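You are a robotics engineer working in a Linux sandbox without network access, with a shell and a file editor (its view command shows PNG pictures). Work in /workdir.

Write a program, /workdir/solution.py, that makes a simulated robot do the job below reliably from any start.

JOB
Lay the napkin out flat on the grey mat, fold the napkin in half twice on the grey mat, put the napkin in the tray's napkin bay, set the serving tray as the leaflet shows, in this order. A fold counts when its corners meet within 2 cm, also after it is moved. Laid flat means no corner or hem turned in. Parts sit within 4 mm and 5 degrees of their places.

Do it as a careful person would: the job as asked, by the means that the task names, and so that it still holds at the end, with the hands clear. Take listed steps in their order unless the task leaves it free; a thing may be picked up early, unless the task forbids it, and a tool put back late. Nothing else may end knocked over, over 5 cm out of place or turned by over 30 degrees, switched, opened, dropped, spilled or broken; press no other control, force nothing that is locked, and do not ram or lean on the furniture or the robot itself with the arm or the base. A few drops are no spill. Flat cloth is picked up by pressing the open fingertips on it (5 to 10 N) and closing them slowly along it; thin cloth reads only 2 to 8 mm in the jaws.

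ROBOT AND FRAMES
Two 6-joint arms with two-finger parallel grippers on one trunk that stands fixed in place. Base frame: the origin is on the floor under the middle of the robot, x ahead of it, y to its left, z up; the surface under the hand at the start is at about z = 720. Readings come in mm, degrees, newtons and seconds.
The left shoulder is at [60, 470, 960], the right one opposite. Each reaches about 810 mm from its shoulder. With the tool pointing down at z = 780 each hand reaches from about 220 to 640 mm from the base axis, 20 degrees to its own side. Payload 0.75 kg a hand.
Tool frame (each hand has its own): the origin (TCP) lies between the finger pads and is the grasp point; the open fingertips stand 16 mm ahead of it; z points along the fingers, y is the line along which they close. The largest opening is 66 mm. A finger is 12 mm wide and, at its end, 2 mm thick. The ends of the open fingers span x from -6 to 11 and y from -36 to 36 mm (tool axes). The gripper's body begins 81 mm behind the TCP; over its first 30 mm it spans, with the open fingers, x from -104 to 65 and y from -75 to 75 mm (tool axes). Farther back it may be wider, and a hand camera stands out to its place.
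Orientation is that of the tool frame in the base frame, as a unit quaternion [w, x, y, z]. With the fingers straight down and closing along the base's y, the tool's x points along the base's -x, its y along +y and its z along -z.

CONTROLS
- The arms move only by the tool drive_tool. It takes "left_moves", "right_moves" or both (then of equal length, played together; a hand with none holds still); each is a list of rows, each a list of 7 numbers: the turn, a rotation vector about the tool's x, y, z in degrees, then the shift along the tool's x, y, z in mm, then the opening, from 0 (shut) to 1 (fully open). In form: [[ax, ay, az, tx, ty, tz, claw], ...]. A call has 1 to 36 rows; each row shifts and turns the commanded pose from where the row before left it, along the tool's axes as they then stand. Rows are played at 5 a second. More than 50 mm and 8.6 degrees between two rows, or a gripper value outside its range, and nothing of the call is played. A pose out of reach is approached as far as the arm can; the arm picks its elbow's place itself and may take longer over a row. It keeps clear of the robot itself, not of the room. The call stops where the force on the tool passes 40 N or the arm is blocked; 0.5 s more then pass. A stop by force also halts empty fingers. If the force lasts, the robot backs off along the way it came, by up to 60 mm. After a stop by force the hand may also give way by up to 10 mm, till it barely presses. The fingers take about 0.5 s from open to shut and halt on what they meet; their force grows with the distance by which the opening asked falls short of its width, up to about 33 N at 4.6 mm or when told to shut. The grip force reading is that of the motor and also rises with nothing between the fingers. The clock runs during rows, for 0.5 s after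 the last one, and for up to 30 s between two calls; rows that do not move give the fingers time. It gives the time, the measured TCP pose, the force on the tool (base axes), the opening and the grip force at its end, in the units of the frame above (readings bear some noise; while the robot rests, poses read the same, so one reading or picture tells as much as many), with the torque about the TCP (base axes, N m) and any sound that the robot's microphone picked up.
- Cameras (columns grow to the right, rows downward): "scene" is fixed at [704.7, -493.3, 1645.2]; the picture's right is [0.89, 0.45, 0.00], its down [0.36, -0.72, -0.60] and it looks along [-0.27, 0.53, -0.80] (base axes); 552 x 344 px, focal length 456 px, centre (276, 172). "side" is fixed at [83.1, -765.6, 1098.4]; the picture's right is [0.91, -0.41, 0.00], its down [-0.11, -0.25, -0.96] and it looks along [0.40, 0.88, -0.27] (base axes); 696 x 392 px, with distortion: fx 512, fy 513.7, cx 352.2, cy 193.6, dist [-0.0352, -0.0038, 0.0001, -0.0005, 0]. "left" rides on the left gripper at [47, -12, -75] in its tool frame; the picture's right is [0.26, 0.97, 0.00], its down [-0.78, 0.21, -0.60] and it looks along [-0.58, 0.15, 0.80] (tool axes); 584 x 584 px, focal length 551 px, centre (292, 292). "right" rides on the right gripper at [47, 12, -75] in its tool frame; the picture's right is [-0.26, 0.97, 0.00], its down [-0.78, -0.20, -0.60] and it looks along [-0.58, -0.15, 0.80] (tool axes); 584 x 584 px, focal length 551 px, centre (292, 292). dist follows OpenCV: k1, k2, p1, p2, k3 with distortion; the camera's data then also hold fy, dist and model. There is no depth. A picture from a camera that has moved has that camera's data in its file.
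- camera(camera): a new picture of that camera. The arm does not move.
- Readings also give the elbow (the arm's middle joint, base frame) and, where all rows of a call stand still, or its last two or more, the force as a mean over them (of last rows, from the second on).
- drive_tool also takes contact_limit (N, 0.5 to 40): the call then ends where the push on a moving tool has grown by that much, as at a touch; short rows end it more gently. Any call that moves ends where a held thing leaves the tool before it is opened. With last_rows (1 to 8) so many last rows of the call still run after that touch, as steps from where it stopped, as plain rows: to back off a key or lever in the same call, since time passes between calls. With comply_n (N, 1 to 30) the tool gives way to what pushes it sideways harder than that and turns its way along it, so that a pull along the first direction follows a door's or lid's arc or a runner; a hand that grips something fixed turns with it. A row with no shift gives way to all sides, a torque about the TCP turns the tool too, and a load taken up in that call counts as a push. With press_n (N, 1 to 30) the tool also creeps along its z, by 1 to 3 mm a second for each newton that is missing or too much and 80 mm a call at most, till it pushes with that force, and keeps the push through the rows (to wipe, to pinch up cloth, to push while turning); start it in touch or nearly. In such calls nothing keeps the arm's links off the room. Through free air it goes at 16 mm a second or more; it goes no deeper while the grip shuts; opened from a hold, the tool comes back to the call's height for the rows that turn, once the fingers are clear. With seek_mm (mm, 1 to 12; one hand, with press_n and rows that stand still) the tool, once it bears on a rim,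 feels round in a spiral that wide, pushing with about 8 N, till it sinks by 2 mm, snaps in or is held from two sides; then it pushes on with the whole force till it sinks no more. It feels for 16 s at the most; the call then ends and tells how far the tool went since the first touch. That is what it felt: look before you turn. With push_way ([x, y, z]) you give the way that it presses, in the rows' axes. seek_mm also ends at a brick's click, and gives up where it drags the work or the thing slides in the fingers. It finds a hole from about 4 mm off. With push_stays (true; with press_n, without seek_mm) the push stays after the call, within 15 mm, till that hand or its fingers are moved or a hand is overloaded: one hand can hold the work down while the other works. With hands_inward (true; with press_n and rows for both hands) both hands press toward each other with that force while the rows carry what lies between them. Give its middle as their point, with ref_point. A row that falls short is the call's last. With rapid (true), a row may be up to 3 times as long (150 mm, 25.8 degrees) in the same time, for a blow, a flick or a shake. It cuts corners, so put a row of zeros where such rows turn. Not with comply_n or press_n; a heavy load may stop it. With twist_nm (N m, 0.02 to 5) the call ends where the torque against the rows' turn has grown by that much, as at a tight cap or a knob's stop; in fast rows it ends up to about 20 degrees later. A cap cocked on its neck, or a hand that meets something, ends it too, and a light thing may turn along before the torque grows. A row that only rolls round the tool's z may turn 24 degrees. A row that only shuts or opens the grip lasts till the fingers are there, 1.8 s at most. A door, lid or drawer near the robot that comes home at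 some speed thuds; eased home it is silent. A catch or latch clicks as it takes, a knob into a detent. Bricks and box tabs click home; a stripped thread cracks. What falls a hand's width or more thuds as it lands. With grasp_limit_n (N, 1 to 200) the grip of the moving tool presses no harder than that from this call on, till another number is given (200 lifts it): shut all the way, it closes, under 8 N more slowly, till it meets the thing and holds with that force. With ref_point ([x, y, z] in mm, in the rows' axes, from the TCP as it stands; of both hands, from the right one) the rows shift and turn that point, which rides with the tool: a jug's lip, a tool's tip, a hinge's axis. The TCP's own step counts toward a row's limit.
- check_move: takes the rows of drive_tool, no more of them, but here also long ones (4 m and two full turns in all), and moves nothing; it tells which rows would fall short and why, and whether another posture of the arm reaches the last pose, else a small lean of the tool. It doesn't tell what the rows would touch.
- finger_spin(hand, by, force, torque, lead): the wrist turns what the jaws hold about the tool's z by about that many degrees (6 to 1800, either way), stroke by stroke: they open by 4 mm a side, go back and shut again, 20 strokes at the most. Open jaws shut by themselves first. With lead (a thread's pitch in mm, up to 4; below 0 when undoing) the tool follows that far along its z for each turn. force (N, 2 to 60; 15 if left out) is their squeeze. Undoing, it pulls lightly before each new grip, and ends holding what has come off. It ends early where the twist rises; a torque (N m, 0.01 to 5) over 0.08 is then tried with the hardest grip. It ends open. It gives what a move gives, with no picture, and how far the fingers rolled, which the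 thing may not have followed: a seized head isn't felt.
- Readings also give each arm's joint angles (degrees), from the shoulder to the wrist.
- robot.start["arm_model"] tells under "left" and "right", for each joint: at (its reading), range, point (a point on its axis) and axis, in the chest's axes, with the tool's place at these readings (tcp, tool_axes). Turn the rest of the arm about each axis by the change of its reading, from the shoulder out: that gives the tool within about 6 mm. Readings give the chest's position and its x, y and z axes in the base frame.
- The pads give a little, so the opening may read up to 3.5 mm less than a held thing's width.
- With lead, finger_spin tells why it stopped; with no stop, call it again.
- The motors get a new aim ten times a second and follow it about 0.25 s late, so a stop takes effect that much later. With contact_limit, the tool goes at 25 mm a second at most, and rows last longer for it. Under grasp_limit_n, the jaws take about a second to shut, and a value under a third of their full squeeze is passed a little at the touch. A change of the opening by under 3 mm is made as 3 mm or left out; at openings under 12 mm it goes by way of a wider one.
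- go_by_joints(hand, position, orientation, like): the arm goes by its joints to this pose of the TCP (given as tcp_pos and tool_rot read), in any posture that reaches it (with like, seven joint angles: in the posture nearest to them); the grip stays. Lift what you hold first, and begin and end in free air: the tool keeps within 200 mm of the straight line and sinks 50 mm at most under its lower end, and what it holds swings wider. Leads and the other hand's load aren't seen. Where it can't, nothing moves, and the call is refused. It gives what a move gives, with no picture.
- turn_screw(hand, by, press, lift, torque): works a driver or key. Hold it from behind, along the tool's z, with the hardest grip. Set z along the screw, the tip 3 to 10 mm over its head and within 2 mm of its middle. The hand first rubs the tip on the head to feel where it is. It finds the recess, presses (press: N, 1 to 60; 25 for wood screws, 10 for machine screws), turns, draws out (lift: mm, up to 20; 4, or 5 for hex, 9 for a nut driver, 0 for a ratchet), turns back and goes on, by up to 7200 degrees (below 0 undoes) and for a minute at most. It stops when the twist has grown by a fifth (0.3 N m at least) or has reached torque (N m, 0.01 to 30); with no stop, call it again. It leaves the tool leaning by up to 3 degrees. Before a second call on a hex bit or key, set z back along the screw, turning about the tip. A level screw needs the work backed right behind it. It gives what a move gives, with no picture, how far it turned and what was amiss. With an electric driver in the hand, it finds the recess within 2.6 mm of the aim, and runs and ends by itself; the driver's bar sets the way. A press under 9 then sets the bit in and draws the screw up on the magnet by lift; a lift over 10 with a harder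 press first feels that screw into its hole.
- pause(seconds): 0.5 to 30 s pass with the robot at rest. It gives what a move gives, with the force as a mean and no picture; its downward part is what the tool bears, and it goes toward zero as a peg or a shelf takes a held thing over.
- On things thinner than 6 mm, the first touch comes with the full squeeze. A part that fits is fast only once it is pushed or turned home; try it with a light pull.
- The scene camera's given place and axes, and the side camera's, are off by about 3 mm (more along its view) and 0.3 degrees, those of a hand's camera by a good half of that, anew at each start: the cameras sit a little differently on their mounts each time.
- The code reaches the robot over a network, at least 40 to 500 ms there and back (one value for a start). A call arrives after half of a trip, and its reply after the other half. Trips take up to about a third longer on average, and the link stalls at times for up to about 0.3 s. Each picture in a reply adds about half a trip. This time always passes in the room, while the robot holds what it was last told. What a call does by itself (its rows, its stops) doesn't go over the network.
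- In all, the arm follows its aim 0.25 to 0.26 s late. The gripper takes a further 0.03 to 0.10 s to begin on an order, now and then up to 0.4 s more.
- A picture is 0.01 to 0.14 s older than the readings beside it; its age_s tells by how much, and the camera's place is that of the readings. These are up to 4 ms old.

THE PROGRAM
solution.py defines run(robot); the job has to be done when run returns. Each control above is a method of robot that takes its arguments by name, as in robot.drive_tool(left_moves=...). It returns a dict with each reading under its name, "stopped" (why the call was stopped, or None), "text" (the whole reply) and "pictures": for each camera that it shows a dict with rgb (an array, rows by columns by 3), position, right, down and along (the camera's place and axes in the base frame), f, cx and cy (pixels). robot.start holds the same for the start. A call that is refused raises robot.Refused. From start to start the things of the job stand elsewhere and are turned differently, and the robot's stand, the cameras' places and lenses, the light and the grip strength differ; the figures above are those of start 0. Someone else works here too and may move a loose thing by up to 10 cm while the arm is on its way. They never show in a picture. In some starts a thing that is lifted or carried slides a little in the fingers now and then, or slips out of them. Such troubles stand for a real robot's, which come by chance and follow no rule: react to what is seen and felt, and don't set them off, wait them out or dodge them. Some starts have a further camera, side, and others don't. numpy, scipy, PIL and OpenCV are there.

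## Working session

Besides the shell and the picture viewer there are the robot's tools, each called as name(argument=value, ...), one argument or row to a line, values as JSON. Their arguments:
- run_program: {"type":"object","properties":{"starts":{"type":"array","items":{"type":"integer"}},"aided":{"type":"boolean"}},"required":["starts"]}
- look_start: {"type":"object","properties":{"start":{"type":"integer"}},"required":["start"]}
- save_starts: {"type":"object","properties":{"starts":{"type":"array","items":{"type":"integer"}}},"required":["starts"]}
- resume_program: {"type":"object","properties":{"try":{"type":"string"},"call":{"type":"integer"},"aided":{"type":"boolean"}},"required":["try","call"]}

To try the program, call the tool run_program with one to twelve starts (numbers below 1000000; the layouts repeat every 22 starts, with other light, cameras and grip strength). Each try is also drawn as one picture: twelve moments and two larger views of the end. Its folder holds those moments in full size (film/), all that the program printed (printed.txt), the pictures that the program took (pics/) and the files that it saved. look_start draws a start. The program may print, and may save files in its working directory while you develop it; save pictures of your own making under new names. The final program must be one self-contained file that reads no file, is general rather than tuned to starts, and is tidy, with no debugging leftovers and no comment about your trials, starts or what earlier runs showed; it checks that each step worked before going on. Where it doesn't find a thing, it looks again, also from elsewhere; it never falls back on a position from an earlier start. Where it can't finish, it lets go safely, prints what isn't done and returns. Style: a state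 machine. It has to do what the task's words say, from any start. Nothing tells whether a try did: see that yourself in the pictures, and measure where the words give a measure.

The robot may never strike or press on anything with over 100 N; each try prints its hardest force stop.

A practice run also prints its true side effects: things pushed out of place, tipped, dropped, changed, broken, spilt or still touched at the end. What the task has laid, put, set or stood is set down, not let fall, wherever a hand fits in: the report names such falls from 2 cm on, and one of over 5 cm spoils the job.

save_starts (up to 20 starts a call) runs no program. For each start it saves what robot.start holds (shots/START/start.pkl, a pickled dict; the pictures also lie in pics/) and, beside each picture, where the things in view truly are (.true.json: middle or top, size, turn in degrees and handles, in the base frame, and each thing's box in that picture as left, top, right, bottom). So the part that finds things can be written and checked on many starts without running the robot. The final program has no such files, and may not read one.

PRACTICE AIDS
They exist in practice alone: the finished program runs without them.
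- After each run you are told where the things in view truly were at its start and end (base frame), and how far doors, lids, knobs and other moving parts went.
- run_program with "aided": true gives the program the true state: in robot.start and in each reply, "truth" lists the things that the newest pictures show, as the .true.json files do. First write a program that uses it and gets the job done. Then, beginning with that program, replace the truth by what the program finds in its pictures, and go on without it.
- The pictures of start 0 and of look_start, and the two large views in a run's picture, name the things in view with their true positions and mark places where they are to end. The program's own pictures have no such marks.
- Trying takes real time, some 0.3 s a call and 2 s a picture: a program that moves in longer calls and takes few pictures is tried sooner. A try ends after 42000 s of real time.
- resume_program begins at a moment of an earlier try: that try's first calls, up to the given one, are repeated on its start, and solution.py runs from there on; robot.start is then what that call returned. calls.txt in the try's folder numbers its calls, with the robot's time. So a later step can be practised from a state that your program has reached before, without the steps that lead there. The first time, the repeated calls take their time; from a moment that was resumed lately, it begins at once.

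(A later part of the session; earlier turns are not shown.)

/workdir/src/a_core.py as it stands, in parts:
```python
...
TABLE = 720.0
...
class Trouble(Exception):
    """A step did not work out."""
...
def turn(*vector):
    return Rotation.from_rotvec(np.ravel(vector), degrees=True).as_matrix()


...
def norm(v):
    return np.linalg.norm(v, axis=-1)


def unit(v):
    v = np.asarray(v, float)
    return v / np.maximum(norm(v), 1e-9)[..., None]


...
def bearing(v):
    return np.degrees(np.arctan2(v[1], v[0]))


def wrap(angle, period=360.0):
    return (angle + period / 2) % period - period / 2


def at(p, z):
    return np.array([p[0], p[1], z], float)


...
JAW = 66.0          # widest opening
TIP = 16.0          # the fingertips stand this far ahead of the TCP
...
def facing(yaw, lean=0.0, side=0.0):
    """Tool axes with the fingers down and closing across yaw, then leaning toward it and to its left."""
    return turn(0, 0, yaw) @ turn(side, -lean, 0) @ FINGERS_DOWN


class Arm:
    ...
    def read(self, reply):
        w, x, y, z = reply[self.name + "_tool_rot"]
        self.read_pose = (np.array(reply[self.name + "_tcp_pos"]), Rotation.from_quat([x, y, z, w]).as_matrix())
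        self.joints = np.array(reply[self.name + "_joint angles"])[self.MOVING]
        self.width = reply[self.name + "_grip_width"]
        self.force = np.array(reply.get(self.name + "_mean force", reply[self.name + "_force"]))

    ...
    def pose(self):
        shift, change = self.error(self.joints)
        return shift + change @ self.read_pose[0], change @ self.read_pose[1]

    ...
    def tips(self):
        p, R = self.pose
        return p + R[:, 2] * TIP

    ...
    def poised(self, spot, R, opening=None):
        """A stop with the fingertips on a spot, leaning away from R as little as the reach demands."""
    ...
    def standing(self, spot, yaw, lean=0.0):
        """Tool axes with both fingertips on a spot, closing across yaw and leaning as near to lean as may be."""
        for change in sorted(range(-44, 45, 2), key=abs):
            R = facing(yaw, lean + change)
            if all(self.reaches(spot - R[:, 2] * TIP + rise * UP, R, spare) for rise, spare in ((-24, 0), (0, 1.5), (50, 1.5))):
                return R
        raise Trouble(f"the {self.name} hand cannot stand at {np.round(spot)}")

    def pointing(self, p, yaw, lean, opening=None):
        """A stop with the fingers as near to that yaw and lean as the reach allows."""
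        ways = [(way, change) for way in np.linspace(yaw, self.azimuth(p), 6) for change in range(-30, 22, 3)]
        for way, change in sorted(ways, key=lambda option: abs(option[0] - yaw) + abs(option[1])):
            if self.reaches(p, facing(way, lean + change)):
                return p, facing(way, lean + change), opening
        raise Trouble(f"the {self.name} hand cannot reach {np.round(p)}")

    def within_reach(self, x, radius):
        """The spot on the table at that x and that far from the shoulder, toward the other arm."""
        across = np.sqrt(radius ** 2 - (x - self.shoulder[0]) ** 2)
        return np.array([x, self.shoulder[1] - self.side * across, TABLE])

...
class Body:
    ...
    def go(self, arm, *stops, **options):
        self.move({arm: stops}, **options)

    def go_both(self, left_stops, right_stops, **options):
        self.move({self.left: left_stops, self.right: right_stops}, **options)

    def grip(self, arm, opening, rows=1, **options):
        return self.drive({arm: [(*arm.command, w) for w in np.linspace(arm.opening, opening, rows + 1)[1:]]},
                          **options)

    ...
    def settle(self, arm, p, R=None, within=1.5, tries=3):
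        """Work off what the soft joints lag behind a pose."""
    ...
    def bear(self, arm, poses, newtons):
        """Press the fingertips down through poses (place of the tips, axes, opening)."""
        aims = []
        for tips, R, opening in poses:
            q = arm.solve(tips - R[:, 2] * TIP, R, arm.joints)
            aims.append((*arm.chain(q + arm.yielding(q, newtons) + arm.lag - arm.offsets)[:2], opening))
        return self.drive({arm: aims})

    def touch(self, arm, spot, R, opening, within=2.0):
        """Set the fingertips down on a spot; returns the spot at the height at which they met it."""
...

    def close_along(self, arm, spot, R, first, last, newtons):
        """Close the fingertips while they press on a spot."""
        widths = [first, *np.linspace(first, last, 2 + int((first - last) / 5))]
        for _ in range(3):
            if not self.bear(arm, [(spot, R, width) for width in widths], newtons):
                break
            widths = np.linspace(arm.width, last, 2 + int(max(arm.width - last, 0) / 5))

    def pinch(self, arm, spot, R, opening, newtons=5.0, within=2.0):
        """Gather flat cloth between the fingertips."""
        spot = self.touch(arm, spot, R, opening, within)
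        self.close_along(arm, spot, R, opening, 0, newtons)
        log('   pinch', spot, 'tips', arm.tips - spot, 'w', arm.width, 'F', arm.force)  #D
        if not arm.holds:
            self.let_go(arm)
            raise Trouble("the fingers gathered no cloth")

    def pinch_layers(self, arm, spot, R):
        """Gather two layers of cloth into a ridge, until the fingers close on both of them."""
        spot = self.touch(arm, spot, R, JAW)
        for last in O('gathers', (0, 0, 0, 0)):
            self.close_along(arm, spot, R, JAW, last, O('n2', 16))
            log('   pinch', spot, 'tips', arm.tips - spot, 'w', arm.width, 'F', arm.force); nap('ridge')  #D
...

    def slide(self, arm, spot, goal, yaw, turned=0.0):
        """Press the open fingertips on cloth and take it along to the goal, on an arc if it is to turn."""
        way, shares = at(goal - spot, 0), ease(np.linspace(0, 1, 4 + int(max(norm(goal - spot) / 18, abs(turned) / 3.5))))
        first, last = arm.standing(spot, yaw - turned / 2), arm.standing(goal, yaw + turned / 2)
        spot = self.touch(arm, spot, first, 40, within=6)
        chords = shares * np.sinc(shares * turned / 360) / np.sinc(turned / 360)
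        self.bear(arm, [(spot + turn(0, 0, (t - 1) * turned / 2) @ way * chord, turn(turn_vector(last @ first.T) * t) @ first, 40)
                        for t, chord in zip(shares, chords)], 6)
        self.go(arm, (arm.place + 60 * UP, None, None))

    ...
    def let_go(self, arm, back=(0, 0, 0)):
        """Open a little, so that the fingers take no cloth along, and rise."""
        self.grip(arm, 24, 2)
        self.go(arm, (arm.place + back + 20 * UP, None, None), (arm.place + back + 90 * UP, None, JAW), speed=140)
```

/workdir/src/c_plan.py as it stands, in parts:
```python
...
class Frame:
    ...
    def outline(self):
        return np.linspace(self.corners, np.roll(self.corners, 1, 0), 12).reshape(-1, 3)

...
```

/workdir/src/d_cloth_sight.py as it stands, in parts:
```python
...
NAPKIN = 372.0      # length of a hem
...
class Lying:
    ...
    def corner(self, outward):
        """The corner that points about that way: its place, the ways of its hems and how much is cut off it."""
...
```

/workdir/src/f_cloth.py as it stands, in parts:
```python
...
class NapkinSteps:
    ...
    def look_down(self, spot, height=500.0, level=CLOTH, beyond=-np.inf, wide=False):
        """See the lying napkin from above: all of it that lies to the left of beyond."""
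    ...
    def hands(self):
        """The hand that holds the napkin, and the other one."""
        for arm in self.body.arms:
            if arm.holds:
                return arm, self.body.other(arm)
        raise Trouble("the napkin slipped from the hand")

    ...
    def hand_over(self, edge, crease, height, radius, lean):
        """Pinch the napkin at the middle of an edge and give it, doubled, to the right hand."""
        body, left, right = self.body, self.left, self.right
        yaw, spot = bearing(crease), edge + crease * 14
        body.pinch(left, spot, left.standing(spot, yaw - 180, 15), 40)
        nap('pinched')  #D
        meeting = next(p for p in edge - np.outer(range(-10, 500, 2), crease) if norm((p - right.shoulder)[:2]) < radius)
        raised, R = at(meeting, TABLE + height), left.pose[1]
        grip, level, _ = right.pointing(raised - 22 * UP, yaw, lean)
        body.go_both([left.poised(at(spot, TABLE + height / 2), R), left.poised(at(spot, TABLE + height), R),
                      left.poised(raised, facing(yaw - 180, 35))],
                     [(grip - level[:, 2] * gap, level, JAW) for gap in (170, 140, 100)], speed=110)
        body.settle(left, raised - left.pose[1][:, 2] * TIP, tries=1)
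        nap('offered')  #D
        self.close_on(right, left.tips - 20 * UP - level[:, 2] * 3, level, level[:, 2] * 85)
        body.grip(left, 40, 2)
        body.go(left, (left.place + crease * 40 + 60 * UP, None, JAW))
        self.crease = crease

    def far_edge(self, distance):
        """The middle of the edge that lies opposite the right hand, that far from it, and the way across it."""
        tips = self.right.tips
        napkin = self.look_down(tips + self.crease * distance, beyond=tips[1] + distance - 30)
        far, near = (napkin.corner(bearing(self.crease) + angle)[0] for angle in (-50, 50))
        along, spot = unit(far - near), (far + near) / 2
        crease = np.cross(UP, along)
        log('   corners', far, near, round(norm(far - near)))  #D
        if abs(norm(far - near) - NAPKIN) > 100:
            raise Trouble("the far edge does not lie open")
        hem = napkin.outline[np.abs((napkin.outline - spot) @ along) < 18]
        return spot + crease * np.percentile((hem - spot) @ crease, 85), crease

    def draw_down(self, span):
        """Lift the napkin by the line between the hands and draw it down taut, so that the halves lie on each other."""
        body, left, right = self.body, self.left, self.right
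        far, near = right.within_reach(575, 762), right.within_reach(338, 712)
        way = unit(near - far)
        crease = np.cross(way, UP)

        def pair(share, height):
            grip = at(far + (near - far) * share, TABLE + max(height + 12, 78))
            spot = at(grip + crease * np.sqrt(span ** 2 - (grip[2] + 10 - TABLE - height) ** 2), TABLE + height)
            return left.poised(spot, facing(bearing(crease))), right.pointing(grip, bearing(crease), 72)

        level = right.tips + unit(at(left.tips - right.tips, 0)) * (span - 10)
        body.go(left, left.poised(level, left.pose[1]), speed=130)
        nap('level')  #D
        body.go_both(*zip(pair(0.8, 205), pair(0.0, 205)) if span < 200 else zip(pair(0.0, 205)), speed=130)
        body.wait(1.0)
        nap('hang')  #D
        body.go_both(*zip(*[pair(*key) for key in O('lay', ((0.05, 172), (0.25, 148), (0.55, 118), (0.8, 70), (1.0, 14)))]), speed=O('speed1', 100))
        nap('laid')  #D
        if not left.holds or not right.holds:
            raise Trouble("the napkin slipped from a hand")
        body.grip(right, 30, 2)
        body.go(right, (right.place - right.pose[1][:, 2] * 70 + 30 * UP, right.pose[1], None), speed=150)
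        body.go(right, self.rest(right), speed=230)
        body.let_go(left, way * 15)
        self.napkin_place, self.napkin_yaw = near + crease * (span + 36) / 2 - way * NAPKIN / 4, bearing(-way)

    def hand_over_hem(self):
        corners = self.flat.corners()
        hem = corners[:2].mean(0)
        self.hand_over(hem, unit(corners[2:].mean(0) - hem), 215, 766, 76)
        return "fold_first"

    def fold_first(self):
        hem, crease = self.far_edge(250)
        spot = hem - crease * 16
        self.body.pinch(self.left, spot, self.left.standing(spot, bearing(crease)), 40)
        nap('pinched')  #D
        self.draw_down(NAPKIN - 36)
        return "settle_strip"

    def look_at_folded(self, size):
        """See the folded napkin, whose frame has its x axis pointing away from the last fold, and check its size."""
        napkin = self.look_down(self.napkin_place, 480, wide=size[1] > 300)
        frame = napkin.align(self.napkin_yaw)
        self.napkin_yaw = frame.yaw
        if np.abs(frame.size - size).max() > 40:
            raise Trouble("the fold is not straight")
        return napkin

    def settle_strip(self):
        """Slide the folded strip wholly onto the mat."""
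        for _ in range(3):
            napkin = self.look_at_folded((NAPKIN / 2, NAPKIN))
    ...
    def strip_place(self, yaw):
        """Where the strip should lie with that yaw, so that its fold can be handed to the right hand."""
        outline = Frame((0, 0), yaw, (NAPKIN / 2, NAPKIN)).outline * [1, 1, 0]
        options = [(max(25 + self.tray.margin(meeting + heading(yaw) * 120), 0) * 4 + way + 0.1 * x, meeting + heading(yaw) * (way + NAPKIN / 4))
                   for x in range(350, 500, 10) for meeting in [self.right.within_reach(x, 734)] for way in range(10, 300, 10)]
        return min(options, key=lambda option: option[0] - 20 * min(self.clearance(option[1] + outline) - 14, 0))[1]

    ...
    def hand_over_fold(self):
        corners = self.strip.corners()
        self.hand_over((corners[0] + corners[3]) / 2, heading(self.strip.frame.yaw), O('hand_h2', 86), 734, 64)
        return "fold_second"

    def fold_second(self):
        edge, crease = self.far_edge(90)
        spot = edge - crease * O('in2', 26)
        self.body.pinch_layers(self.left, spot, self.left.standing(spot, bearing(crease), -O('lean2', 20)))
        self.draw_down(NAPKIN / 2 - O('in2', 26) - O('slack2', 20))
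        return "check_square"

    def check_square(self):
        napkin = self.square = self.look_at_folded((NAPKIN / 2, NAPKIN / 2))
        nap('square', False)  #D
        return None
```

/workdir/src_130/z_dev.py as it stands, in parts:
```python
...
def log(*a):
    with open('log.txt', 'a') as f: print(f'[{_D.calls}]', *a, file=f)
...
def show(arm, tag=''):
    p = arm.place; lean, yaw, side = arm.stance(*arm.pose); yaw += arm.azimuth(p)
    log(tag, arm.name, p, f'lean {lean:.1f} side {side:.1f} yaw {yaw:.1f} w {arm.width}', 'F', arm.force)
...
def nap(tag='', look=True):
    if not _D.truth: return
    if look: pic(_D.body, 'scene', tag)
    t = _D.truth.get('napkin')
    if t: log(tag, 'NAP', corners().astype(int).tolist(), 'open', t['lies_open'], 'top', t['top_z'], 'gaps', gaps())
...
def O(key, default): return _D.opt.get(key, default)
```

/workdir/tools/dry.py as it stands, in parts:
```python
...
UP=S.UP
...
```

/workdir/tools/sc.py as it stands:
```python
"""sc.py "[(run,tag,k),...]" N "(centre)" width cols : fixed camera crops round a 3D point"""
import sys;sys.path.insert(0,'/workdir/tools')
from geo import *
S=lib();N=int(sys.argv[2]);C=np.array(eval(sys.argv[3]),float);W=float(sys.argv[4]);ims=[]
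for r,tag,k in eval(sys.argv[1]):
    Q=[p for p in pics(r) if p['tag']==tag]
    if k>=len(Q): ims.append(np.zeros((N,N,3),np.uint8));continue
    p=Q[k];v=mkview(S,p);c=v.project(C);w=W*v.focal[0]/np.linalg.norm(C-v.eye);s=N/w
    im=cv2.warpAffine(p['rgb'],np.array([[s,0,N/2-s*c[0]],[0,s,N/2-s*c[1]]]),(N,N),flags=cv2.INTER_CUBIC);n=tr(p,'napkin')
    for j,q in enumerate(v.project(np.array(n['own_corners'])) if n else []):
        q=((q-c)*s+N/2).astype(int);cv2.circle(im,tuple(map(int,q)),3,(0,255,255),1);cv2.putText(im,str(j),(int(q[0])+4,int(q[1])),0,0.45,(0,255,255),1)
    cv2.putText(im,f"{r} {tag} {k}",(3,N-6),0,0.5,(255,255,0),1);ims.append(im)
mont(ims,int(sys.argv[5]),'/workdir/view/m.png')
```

```bash
cd /workdir; cut -c1-170 runs/131_start6/log.txt | grep -v "seen NAP"; python3 tools/sc.py "[('131:6',t,0) for t in ('pinched','offered','ridge','level','hang','laid')]" 300 "(480,260,780)" 480 6; cp view/m.png view/a.png; python3 tools/st.py "[('131:6',s,k) for s,k in (('turn_strip',1),('turn_strip',2),('fold_second',0),('check_square',0))]" 450 "(200,760,40,600)" 4; python3 -c "
import cv2,numpy as np
a,b=[cv2.imread('/workdir/view/'+n+'.png') for n in 'am']
cv2.imwrite('/workdir/view/m.png',np.vstack([a,b]))"
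```

```text
[218] options {'troubles': 0, 'start': 6, 'state': '/workdir/runs/110_start6/s0218_fold_second.pkl', 'begin': 'begin2'}
[218] == begin2 t=0 real=0
[218] == turn_strip t=0 real=0
[222]    views 2 share 0.51 size [193.  390.5] yaw -24.7 at [481.1 375.4]
[222]    lack 97 goal [484.9 259.2 720. ]
[222]    swing 48 [413.7 228.9 720. ] [625.5 163.2 720. ] to [560.8 310.9 720. ]
[233]    views 2 share 0.5 size [192.6 387.9] yaw 22.0 at [555.5 295.8]
[233]    lack 50 goal [484.9 259.2 720. ]
[233]    swing 50 [495.5 444.1 720. ] [299.4 329.3 720. ] to [451.5 279.9 720. ]
[244]    views 2 share 0.51 size [391.2 192.1] yaw -19.5 at [452.6 286.5]
[244]    lack 2 goal [487.8 258.2 720. ]
[244]    pull [580. 184. 721.] [ 35.3 -28.1   0. ] swing 0
[255]    views 2 share 0.51 size [388.8 191.4] yaw -20.0 at [487.2 263.3]
[255]    lack 2 goal [488.7 257.9 720. ]
[255] == hand_over_fold t=472.7 real=129
[261]    pinch [458.3 186.9 725.1] tips [ 0.8 -1.1  0. ] w 6.8 F [0.8 0.1 9.7]
[262] pinched NAP [[324, 397, 721], [668, 280, 721], [678, 270, 721], [331, 399, 721]] open 0.48 top 736.0 gaps [363, 14, 370, 7, 376, 357]
[265] offered NAP [[352, 347, 721], [607, 272, 721], [620, 266, 721], [359, 348, 721]] open 0.37 top 814.0 gaps [265, 14, 273, 7, 279, 259]
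[271]    closed right [444.5 153.7 785.4] lean 62.3 side 12.7 yaw 69.9 w 3.2 F [-2.1 -3.7  3.4]
[273] == fold_second t=506.4 real=228
[275]    views 1 share 0.35 size [288.6 209.2] yaw -13.2 at [471.7 202. ]
[275]    corners [627.  273.1 721. ] [358.2 337.7 721. ] 276
[281]    pinch [485.7 276.7 726.3] tips [-0.3 -0.4  0.2] w 11.4 F [ 3.   0.2 18.2]
[282] ridge NAP [[359, 336, 721], [581, 281, 722], [595, 275, 721], [358, 333, 721]] open 0.31 top 810.0 gaps [228, 15, 243, 3, 243, 228]
[284]    pinch [485.7 276.7 726.3] tips [-0.4 -1.  -0. ] w 10.3 F [-0.3  0.4 18.9]
[285] ridge NAP [[359, 336, 721], [585, 278, 722], [599, 271, 721], [358, 333, 721]] open 0.32 top 810.0 gaps [233, 15, 248, 3, 248, 233]
[287]    pinch [485.7 276.7 726.3] tips [-0.2 -1.1 -0.1] w 9.3 F [ 0.2  0.3 17.8]
[288] ridge NAP [[360, 336, 721], [588, 276, 721], [601, 267, 721], [359, 333, 721]] open 0.32 top 810.0 gaps [235, 15, 250, 3, 250, 235]
[290]    pinch [485.7 276.7 726.3] tips [-1.6 -0.8 -0.8] w 2.7 F [-0.5  0.6 18.5]
[291] ridge NAP [[365, 337, 721], [591, 272, 722], [604, 263, 721], [363, 333, 721]] open 0.31 top 810.0 gaps [235, 15, 250, 4, 250, 236]
[293] level NAP [[380, 355, 721], [591, 273, 722], [604, 264, 721], [378, 350, 721]] open 0.32 top 805.0 gaps [226, 15, 241, 5, 241, 226]
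[296] hang NAP [[623, 265, 807], [638, 186, 743], [623, 175, 729], [609, 258, 803]] open 0.11 top 951.0 gaps [102, 23, 112, 16, 119, 98]
[298] laid NAP [[466, 297, 723], [509, 200, 721], [514, 155, 721], [485, 271, 721]] open 0.24 top 826.0 gaps [106, 45, 119, 32, 149, 74]
[303] == check_square t=574.5 real=554
[307]    views 2 share 0.3 size [240.7 213. ] yaw -43.4 at [417.4 208.2]
[307] !! check_square the fold is not straight
[307] == end t=580.9 real=561
```

View /workdir/view/m.png

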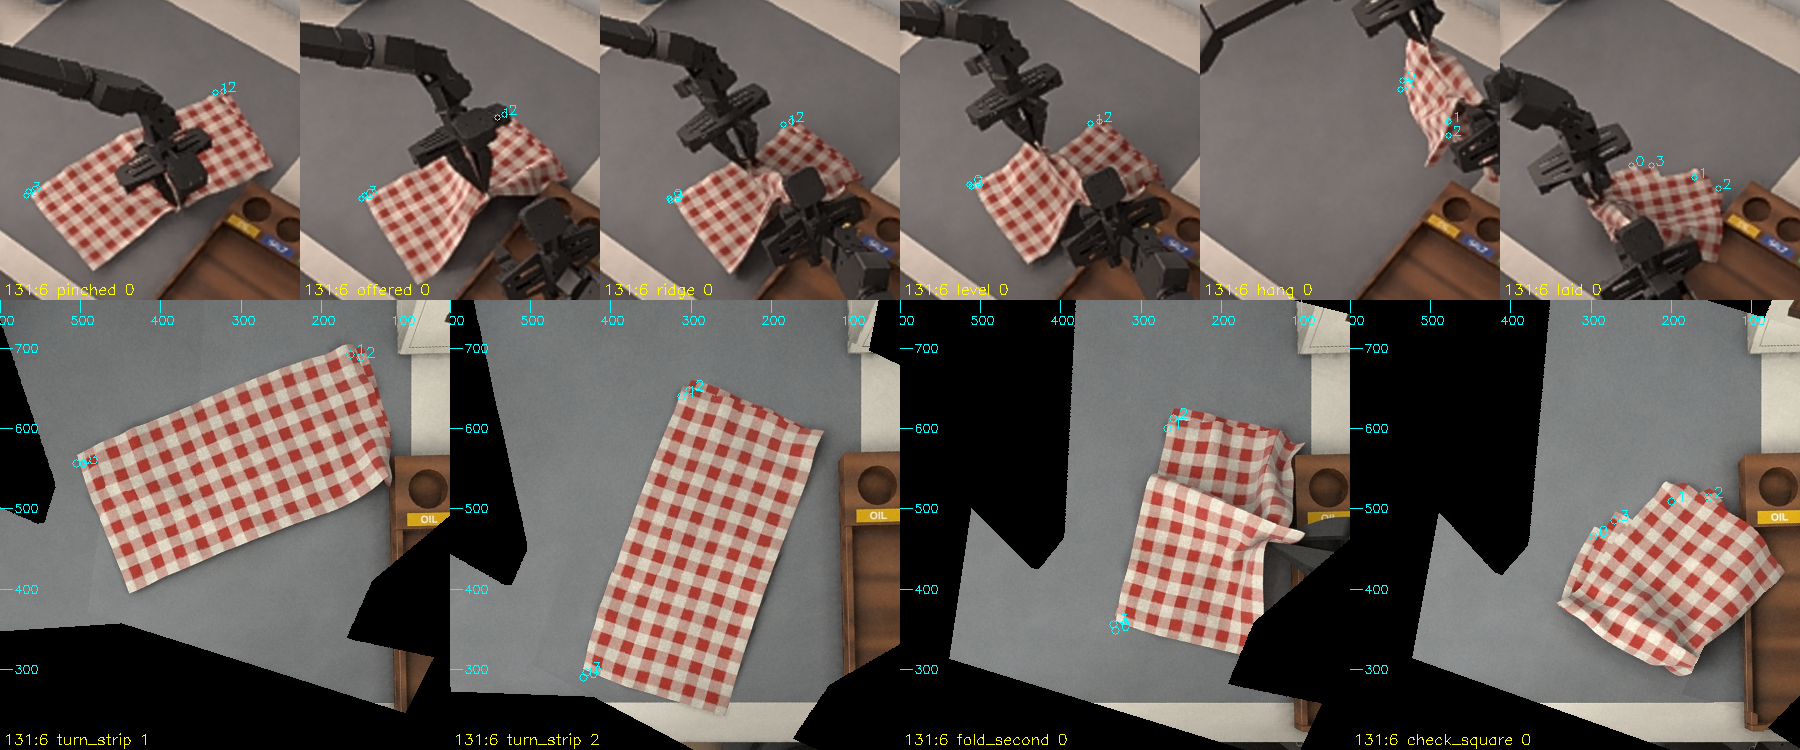

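```bash
cd /workdir && python3 - <<'EOF'
p='src/f_cloth.py'; s=open(p).read()
s=s.replace('''        body.grip(left, 40, 2)
        body.go(left, (left.place + crease * 40 + 60 * UP, None, JAW))
        self.crease = crease
''','''        self.crease = crease
''')
a=s.index('    def far_edge'); b=s.index('    def draw_down')
s=s[:a]+s[b:]
s=s.replace('''        crease = np.cross(way, UP)

        def pair(share''','''        crease = np.cross(way, UP)
        R = turn(0, 0, wrap(bearing(crease) - bearing(left.pose[1][:, 1]) + 90, 180)) @ left.pose[1]

        def pair(share''')
s=s.replace("left.poised(spot, facing(bearing(crease))), right.pointing(grip, bearing(crease), 72)","left.poised(spot, R), right.pointing(grip, bearing(crease), 72)")
s=s.replace('''        level = right.tips + unit(at(left.tips - right.tips, 0)) * (span - 10)
        body.go(left, left.poised(level, left.pose[1]), speed=130)
        nap('level')  #D
        body.go_both(*zip(pair(0.8, 205), pair(0.0, 205)) if span < 200 else zip(pair(0.0, 205)), speed=130)
''','''        level = right.place + unit(at(left.tips - right.tips, 0)) * span
        body.go(left, left.poised(level, left.pose[1]), speed=130)
        body.go_both([left.poised(at(level, TABLE + 205), left.pose[1]), pair(0.0, 205)[0]],
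                     [right.pointing(at(right.place, TABLE + 217), bearing(self.crease), 72), pair(0.0, 205)[1]], speed=130)
''')
a=s.index('    def hand_over_hem'); b=s.index('    def look_at_folded')
s=s[:a]+'''    def hand_over_hem(self):
        left, corners = self.left, self.flat.corners()
        hem = corners[:2].mean(0)
        self.hand_over(hem, unit(corners[2:].mean(0) - hem), 215, 766, 76)
        self.body.grip(left, 40, 2)
        self.body.go(left, (left.place + self.crease * 40 + 60 * UP, None, JAW))
        return "fold_first"

    def fold_first(self):
        """Pinch the middle of the left hem too, and fold the napkin along the line between the hands."""
        left, right = self.left, self.right
        napkin = self.look_down(right.tips + self.crease * 250, beyond=right.tips[1] + 220)
        far, near = (napkin.corner(bearing(self.crease) + angle)[0] for angle in (-40, 40))
        along, spot = unit(far - near), (far + near) / 2
        crease = np.cross(UP, along)
        log('   corners', far, near, round(norm(far - near)))  #D
        if abs(norm(far - near) - NAPKIN) > 80:
            raise Trouble("the left hem does not lie open")
        hem = napkin.outline[np.abs((napkin.outline - spot) @ along) < 18]
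        spot = spot + crease * (np.percentile((hem - spot) @ crease, 85) - 16)
        self.body.pinch(left, spot, left.standing(spot, bearing(crease)), 40)
        nap('pinched')  #D
        self.draw_down(NAPKIN - 36)
        return "settle_strip"

'''+s[b:]
a=s.index('    def fold_second'); b=s.index('    def check_square')
s=s[:a]+'''    def fold_second(self):
        """Run the left fingers along the ridge that has risen across the strip, and fold the strip along it."""
        body, left, right, crease = self.body, self.left, self.right, self.crease
        top, R = left.tips, left.pose[1]
        spot = at(right.place + crease * O('run2', 124), TABLE + O('z2', 7))
        body.grip(left, O('gap2', 20), 2)
        body.go(left, left.poised((top + spot) / 2 - 6 * UP, R), left.poised(spot, R), speed=70)
        body.settle(left, spot - left.pose[1][:, 2] * TIP, within=2.5, tries=2)
        nap('traced')  #D
        body.grip(left, 0, 4)
        show(left, '   pinch'); log('   pinch w', left.width, 'F', left.tips, right.place); nap('ridge')  #D
        if not left.holds:
            raise Trouble("the fingers lost the ridge")
        self.draw_down(norm(left.tips - right.place) - O('slack2', 3))
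        return "check_square"

'''+s[b:]
s=s.replace("O('hand_h2', 86), 734, 64)","O('hand_h2', 76), 730, 60)").replace("within_reach(x, 734)","within_reach(x, 730)")
open(p,'w').write(s)
p='src/a_core.py'; s=open(p).read()
a=s.index('    def close_along'); b=s.index('    def slide')
s=s[:a]+'''    def pinch(self, arm, spot, R, opening, newtons=5.0, within=2.0):
        """Gather flat cloth between the fingertips."""
        spot = self.touch(arm, spot, R, opening, within)
        widths = [opening, *np.linspace(opening, 0, 2 + int(opening / 5))]
        for _ in range(3):
            if not self.bear(arm, [(spot, R, width) for width in widths], newtons):
                break
            widths = np.linspace(arm.width, 0, 2 + int(arm.width / 5))
        log('   pinch', spot, 'tips', arm.tips - spot, 'w', arm.width, 'F', arm.force)  #D
        if not arm.holds:
            self.let_go(arm)
            raise Trouble("the fingers gathered no cloth")

'''+s[b:]
open(p,'w').write(s)
EOF
sh mk.sh main x; python3 tools/dry.py "[6,10,3]" 2>&1 | cut -c1-200 | tail -50; python3 tools/q.py - "[(131,6,'hand_over_fold',0,{})]"
cat > tools/two.sh <<'EOF'
# two.sh RUN:start "tags" "(centre)" "[(state,k)..]" box : scene crops over top mosaics
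cd /workdir; python3 tools/sc.py "[('$1',t.split(':')[0],int((t+':0').split(':')[1])) for t in '$2'.split()]" 280 "$3" 440 9; cp view/m.png view/a.png
python3 tools/st.py "[('$1',s,k) for s,k in $4]" 280 "$5" 9
python3 -c "
import cv2,numpy as np
a,b=[cv2.imread('/workdir/view/'+n+'.png') for n in 'am']
n=len('$2'.split());m=len($4)
cv2.imwrite('/workdir/view/m.png',np.hstack([a[:,:280*n],b[:,:280*m]]))"
EOF
```

```text
start 6
    lift_napkin unreachable left [292.3 -78.6 710.2] [ 63.9  70.3  38.6  10.1  69.  -74.5]
    hand_over_fold arms near  9 [437.5 163.7 809.1] [430.6 143.  783.3]
    fold_second arms near  8 [437.5 163.7 809.1] [433.8 152.5 777.5]
    time 300
start 10
    hand_over_fold arms near  10 [374.2 197.  809.1] [368.7 176.5 783. ]
    fold_second arms near  8 [374.2 197.  809.1] [371.2 185.6 777.5]
    time 313
start 3
    turn_strip body low left 742 [574.2 127.  709.9]
    turn_strip unreachable left [602.3 160.3 703.4] [29.8 70.2 40.4 -0.1 57.5  0.3]
    hand_over_fold arms near  9 [492.7 127.  809.1] [485.  106.1 783.6]
    fold_second arms near  8 [492.7 127.  809.1] [488.9 115.9 777.5]
    time 341
131_start6 255
```

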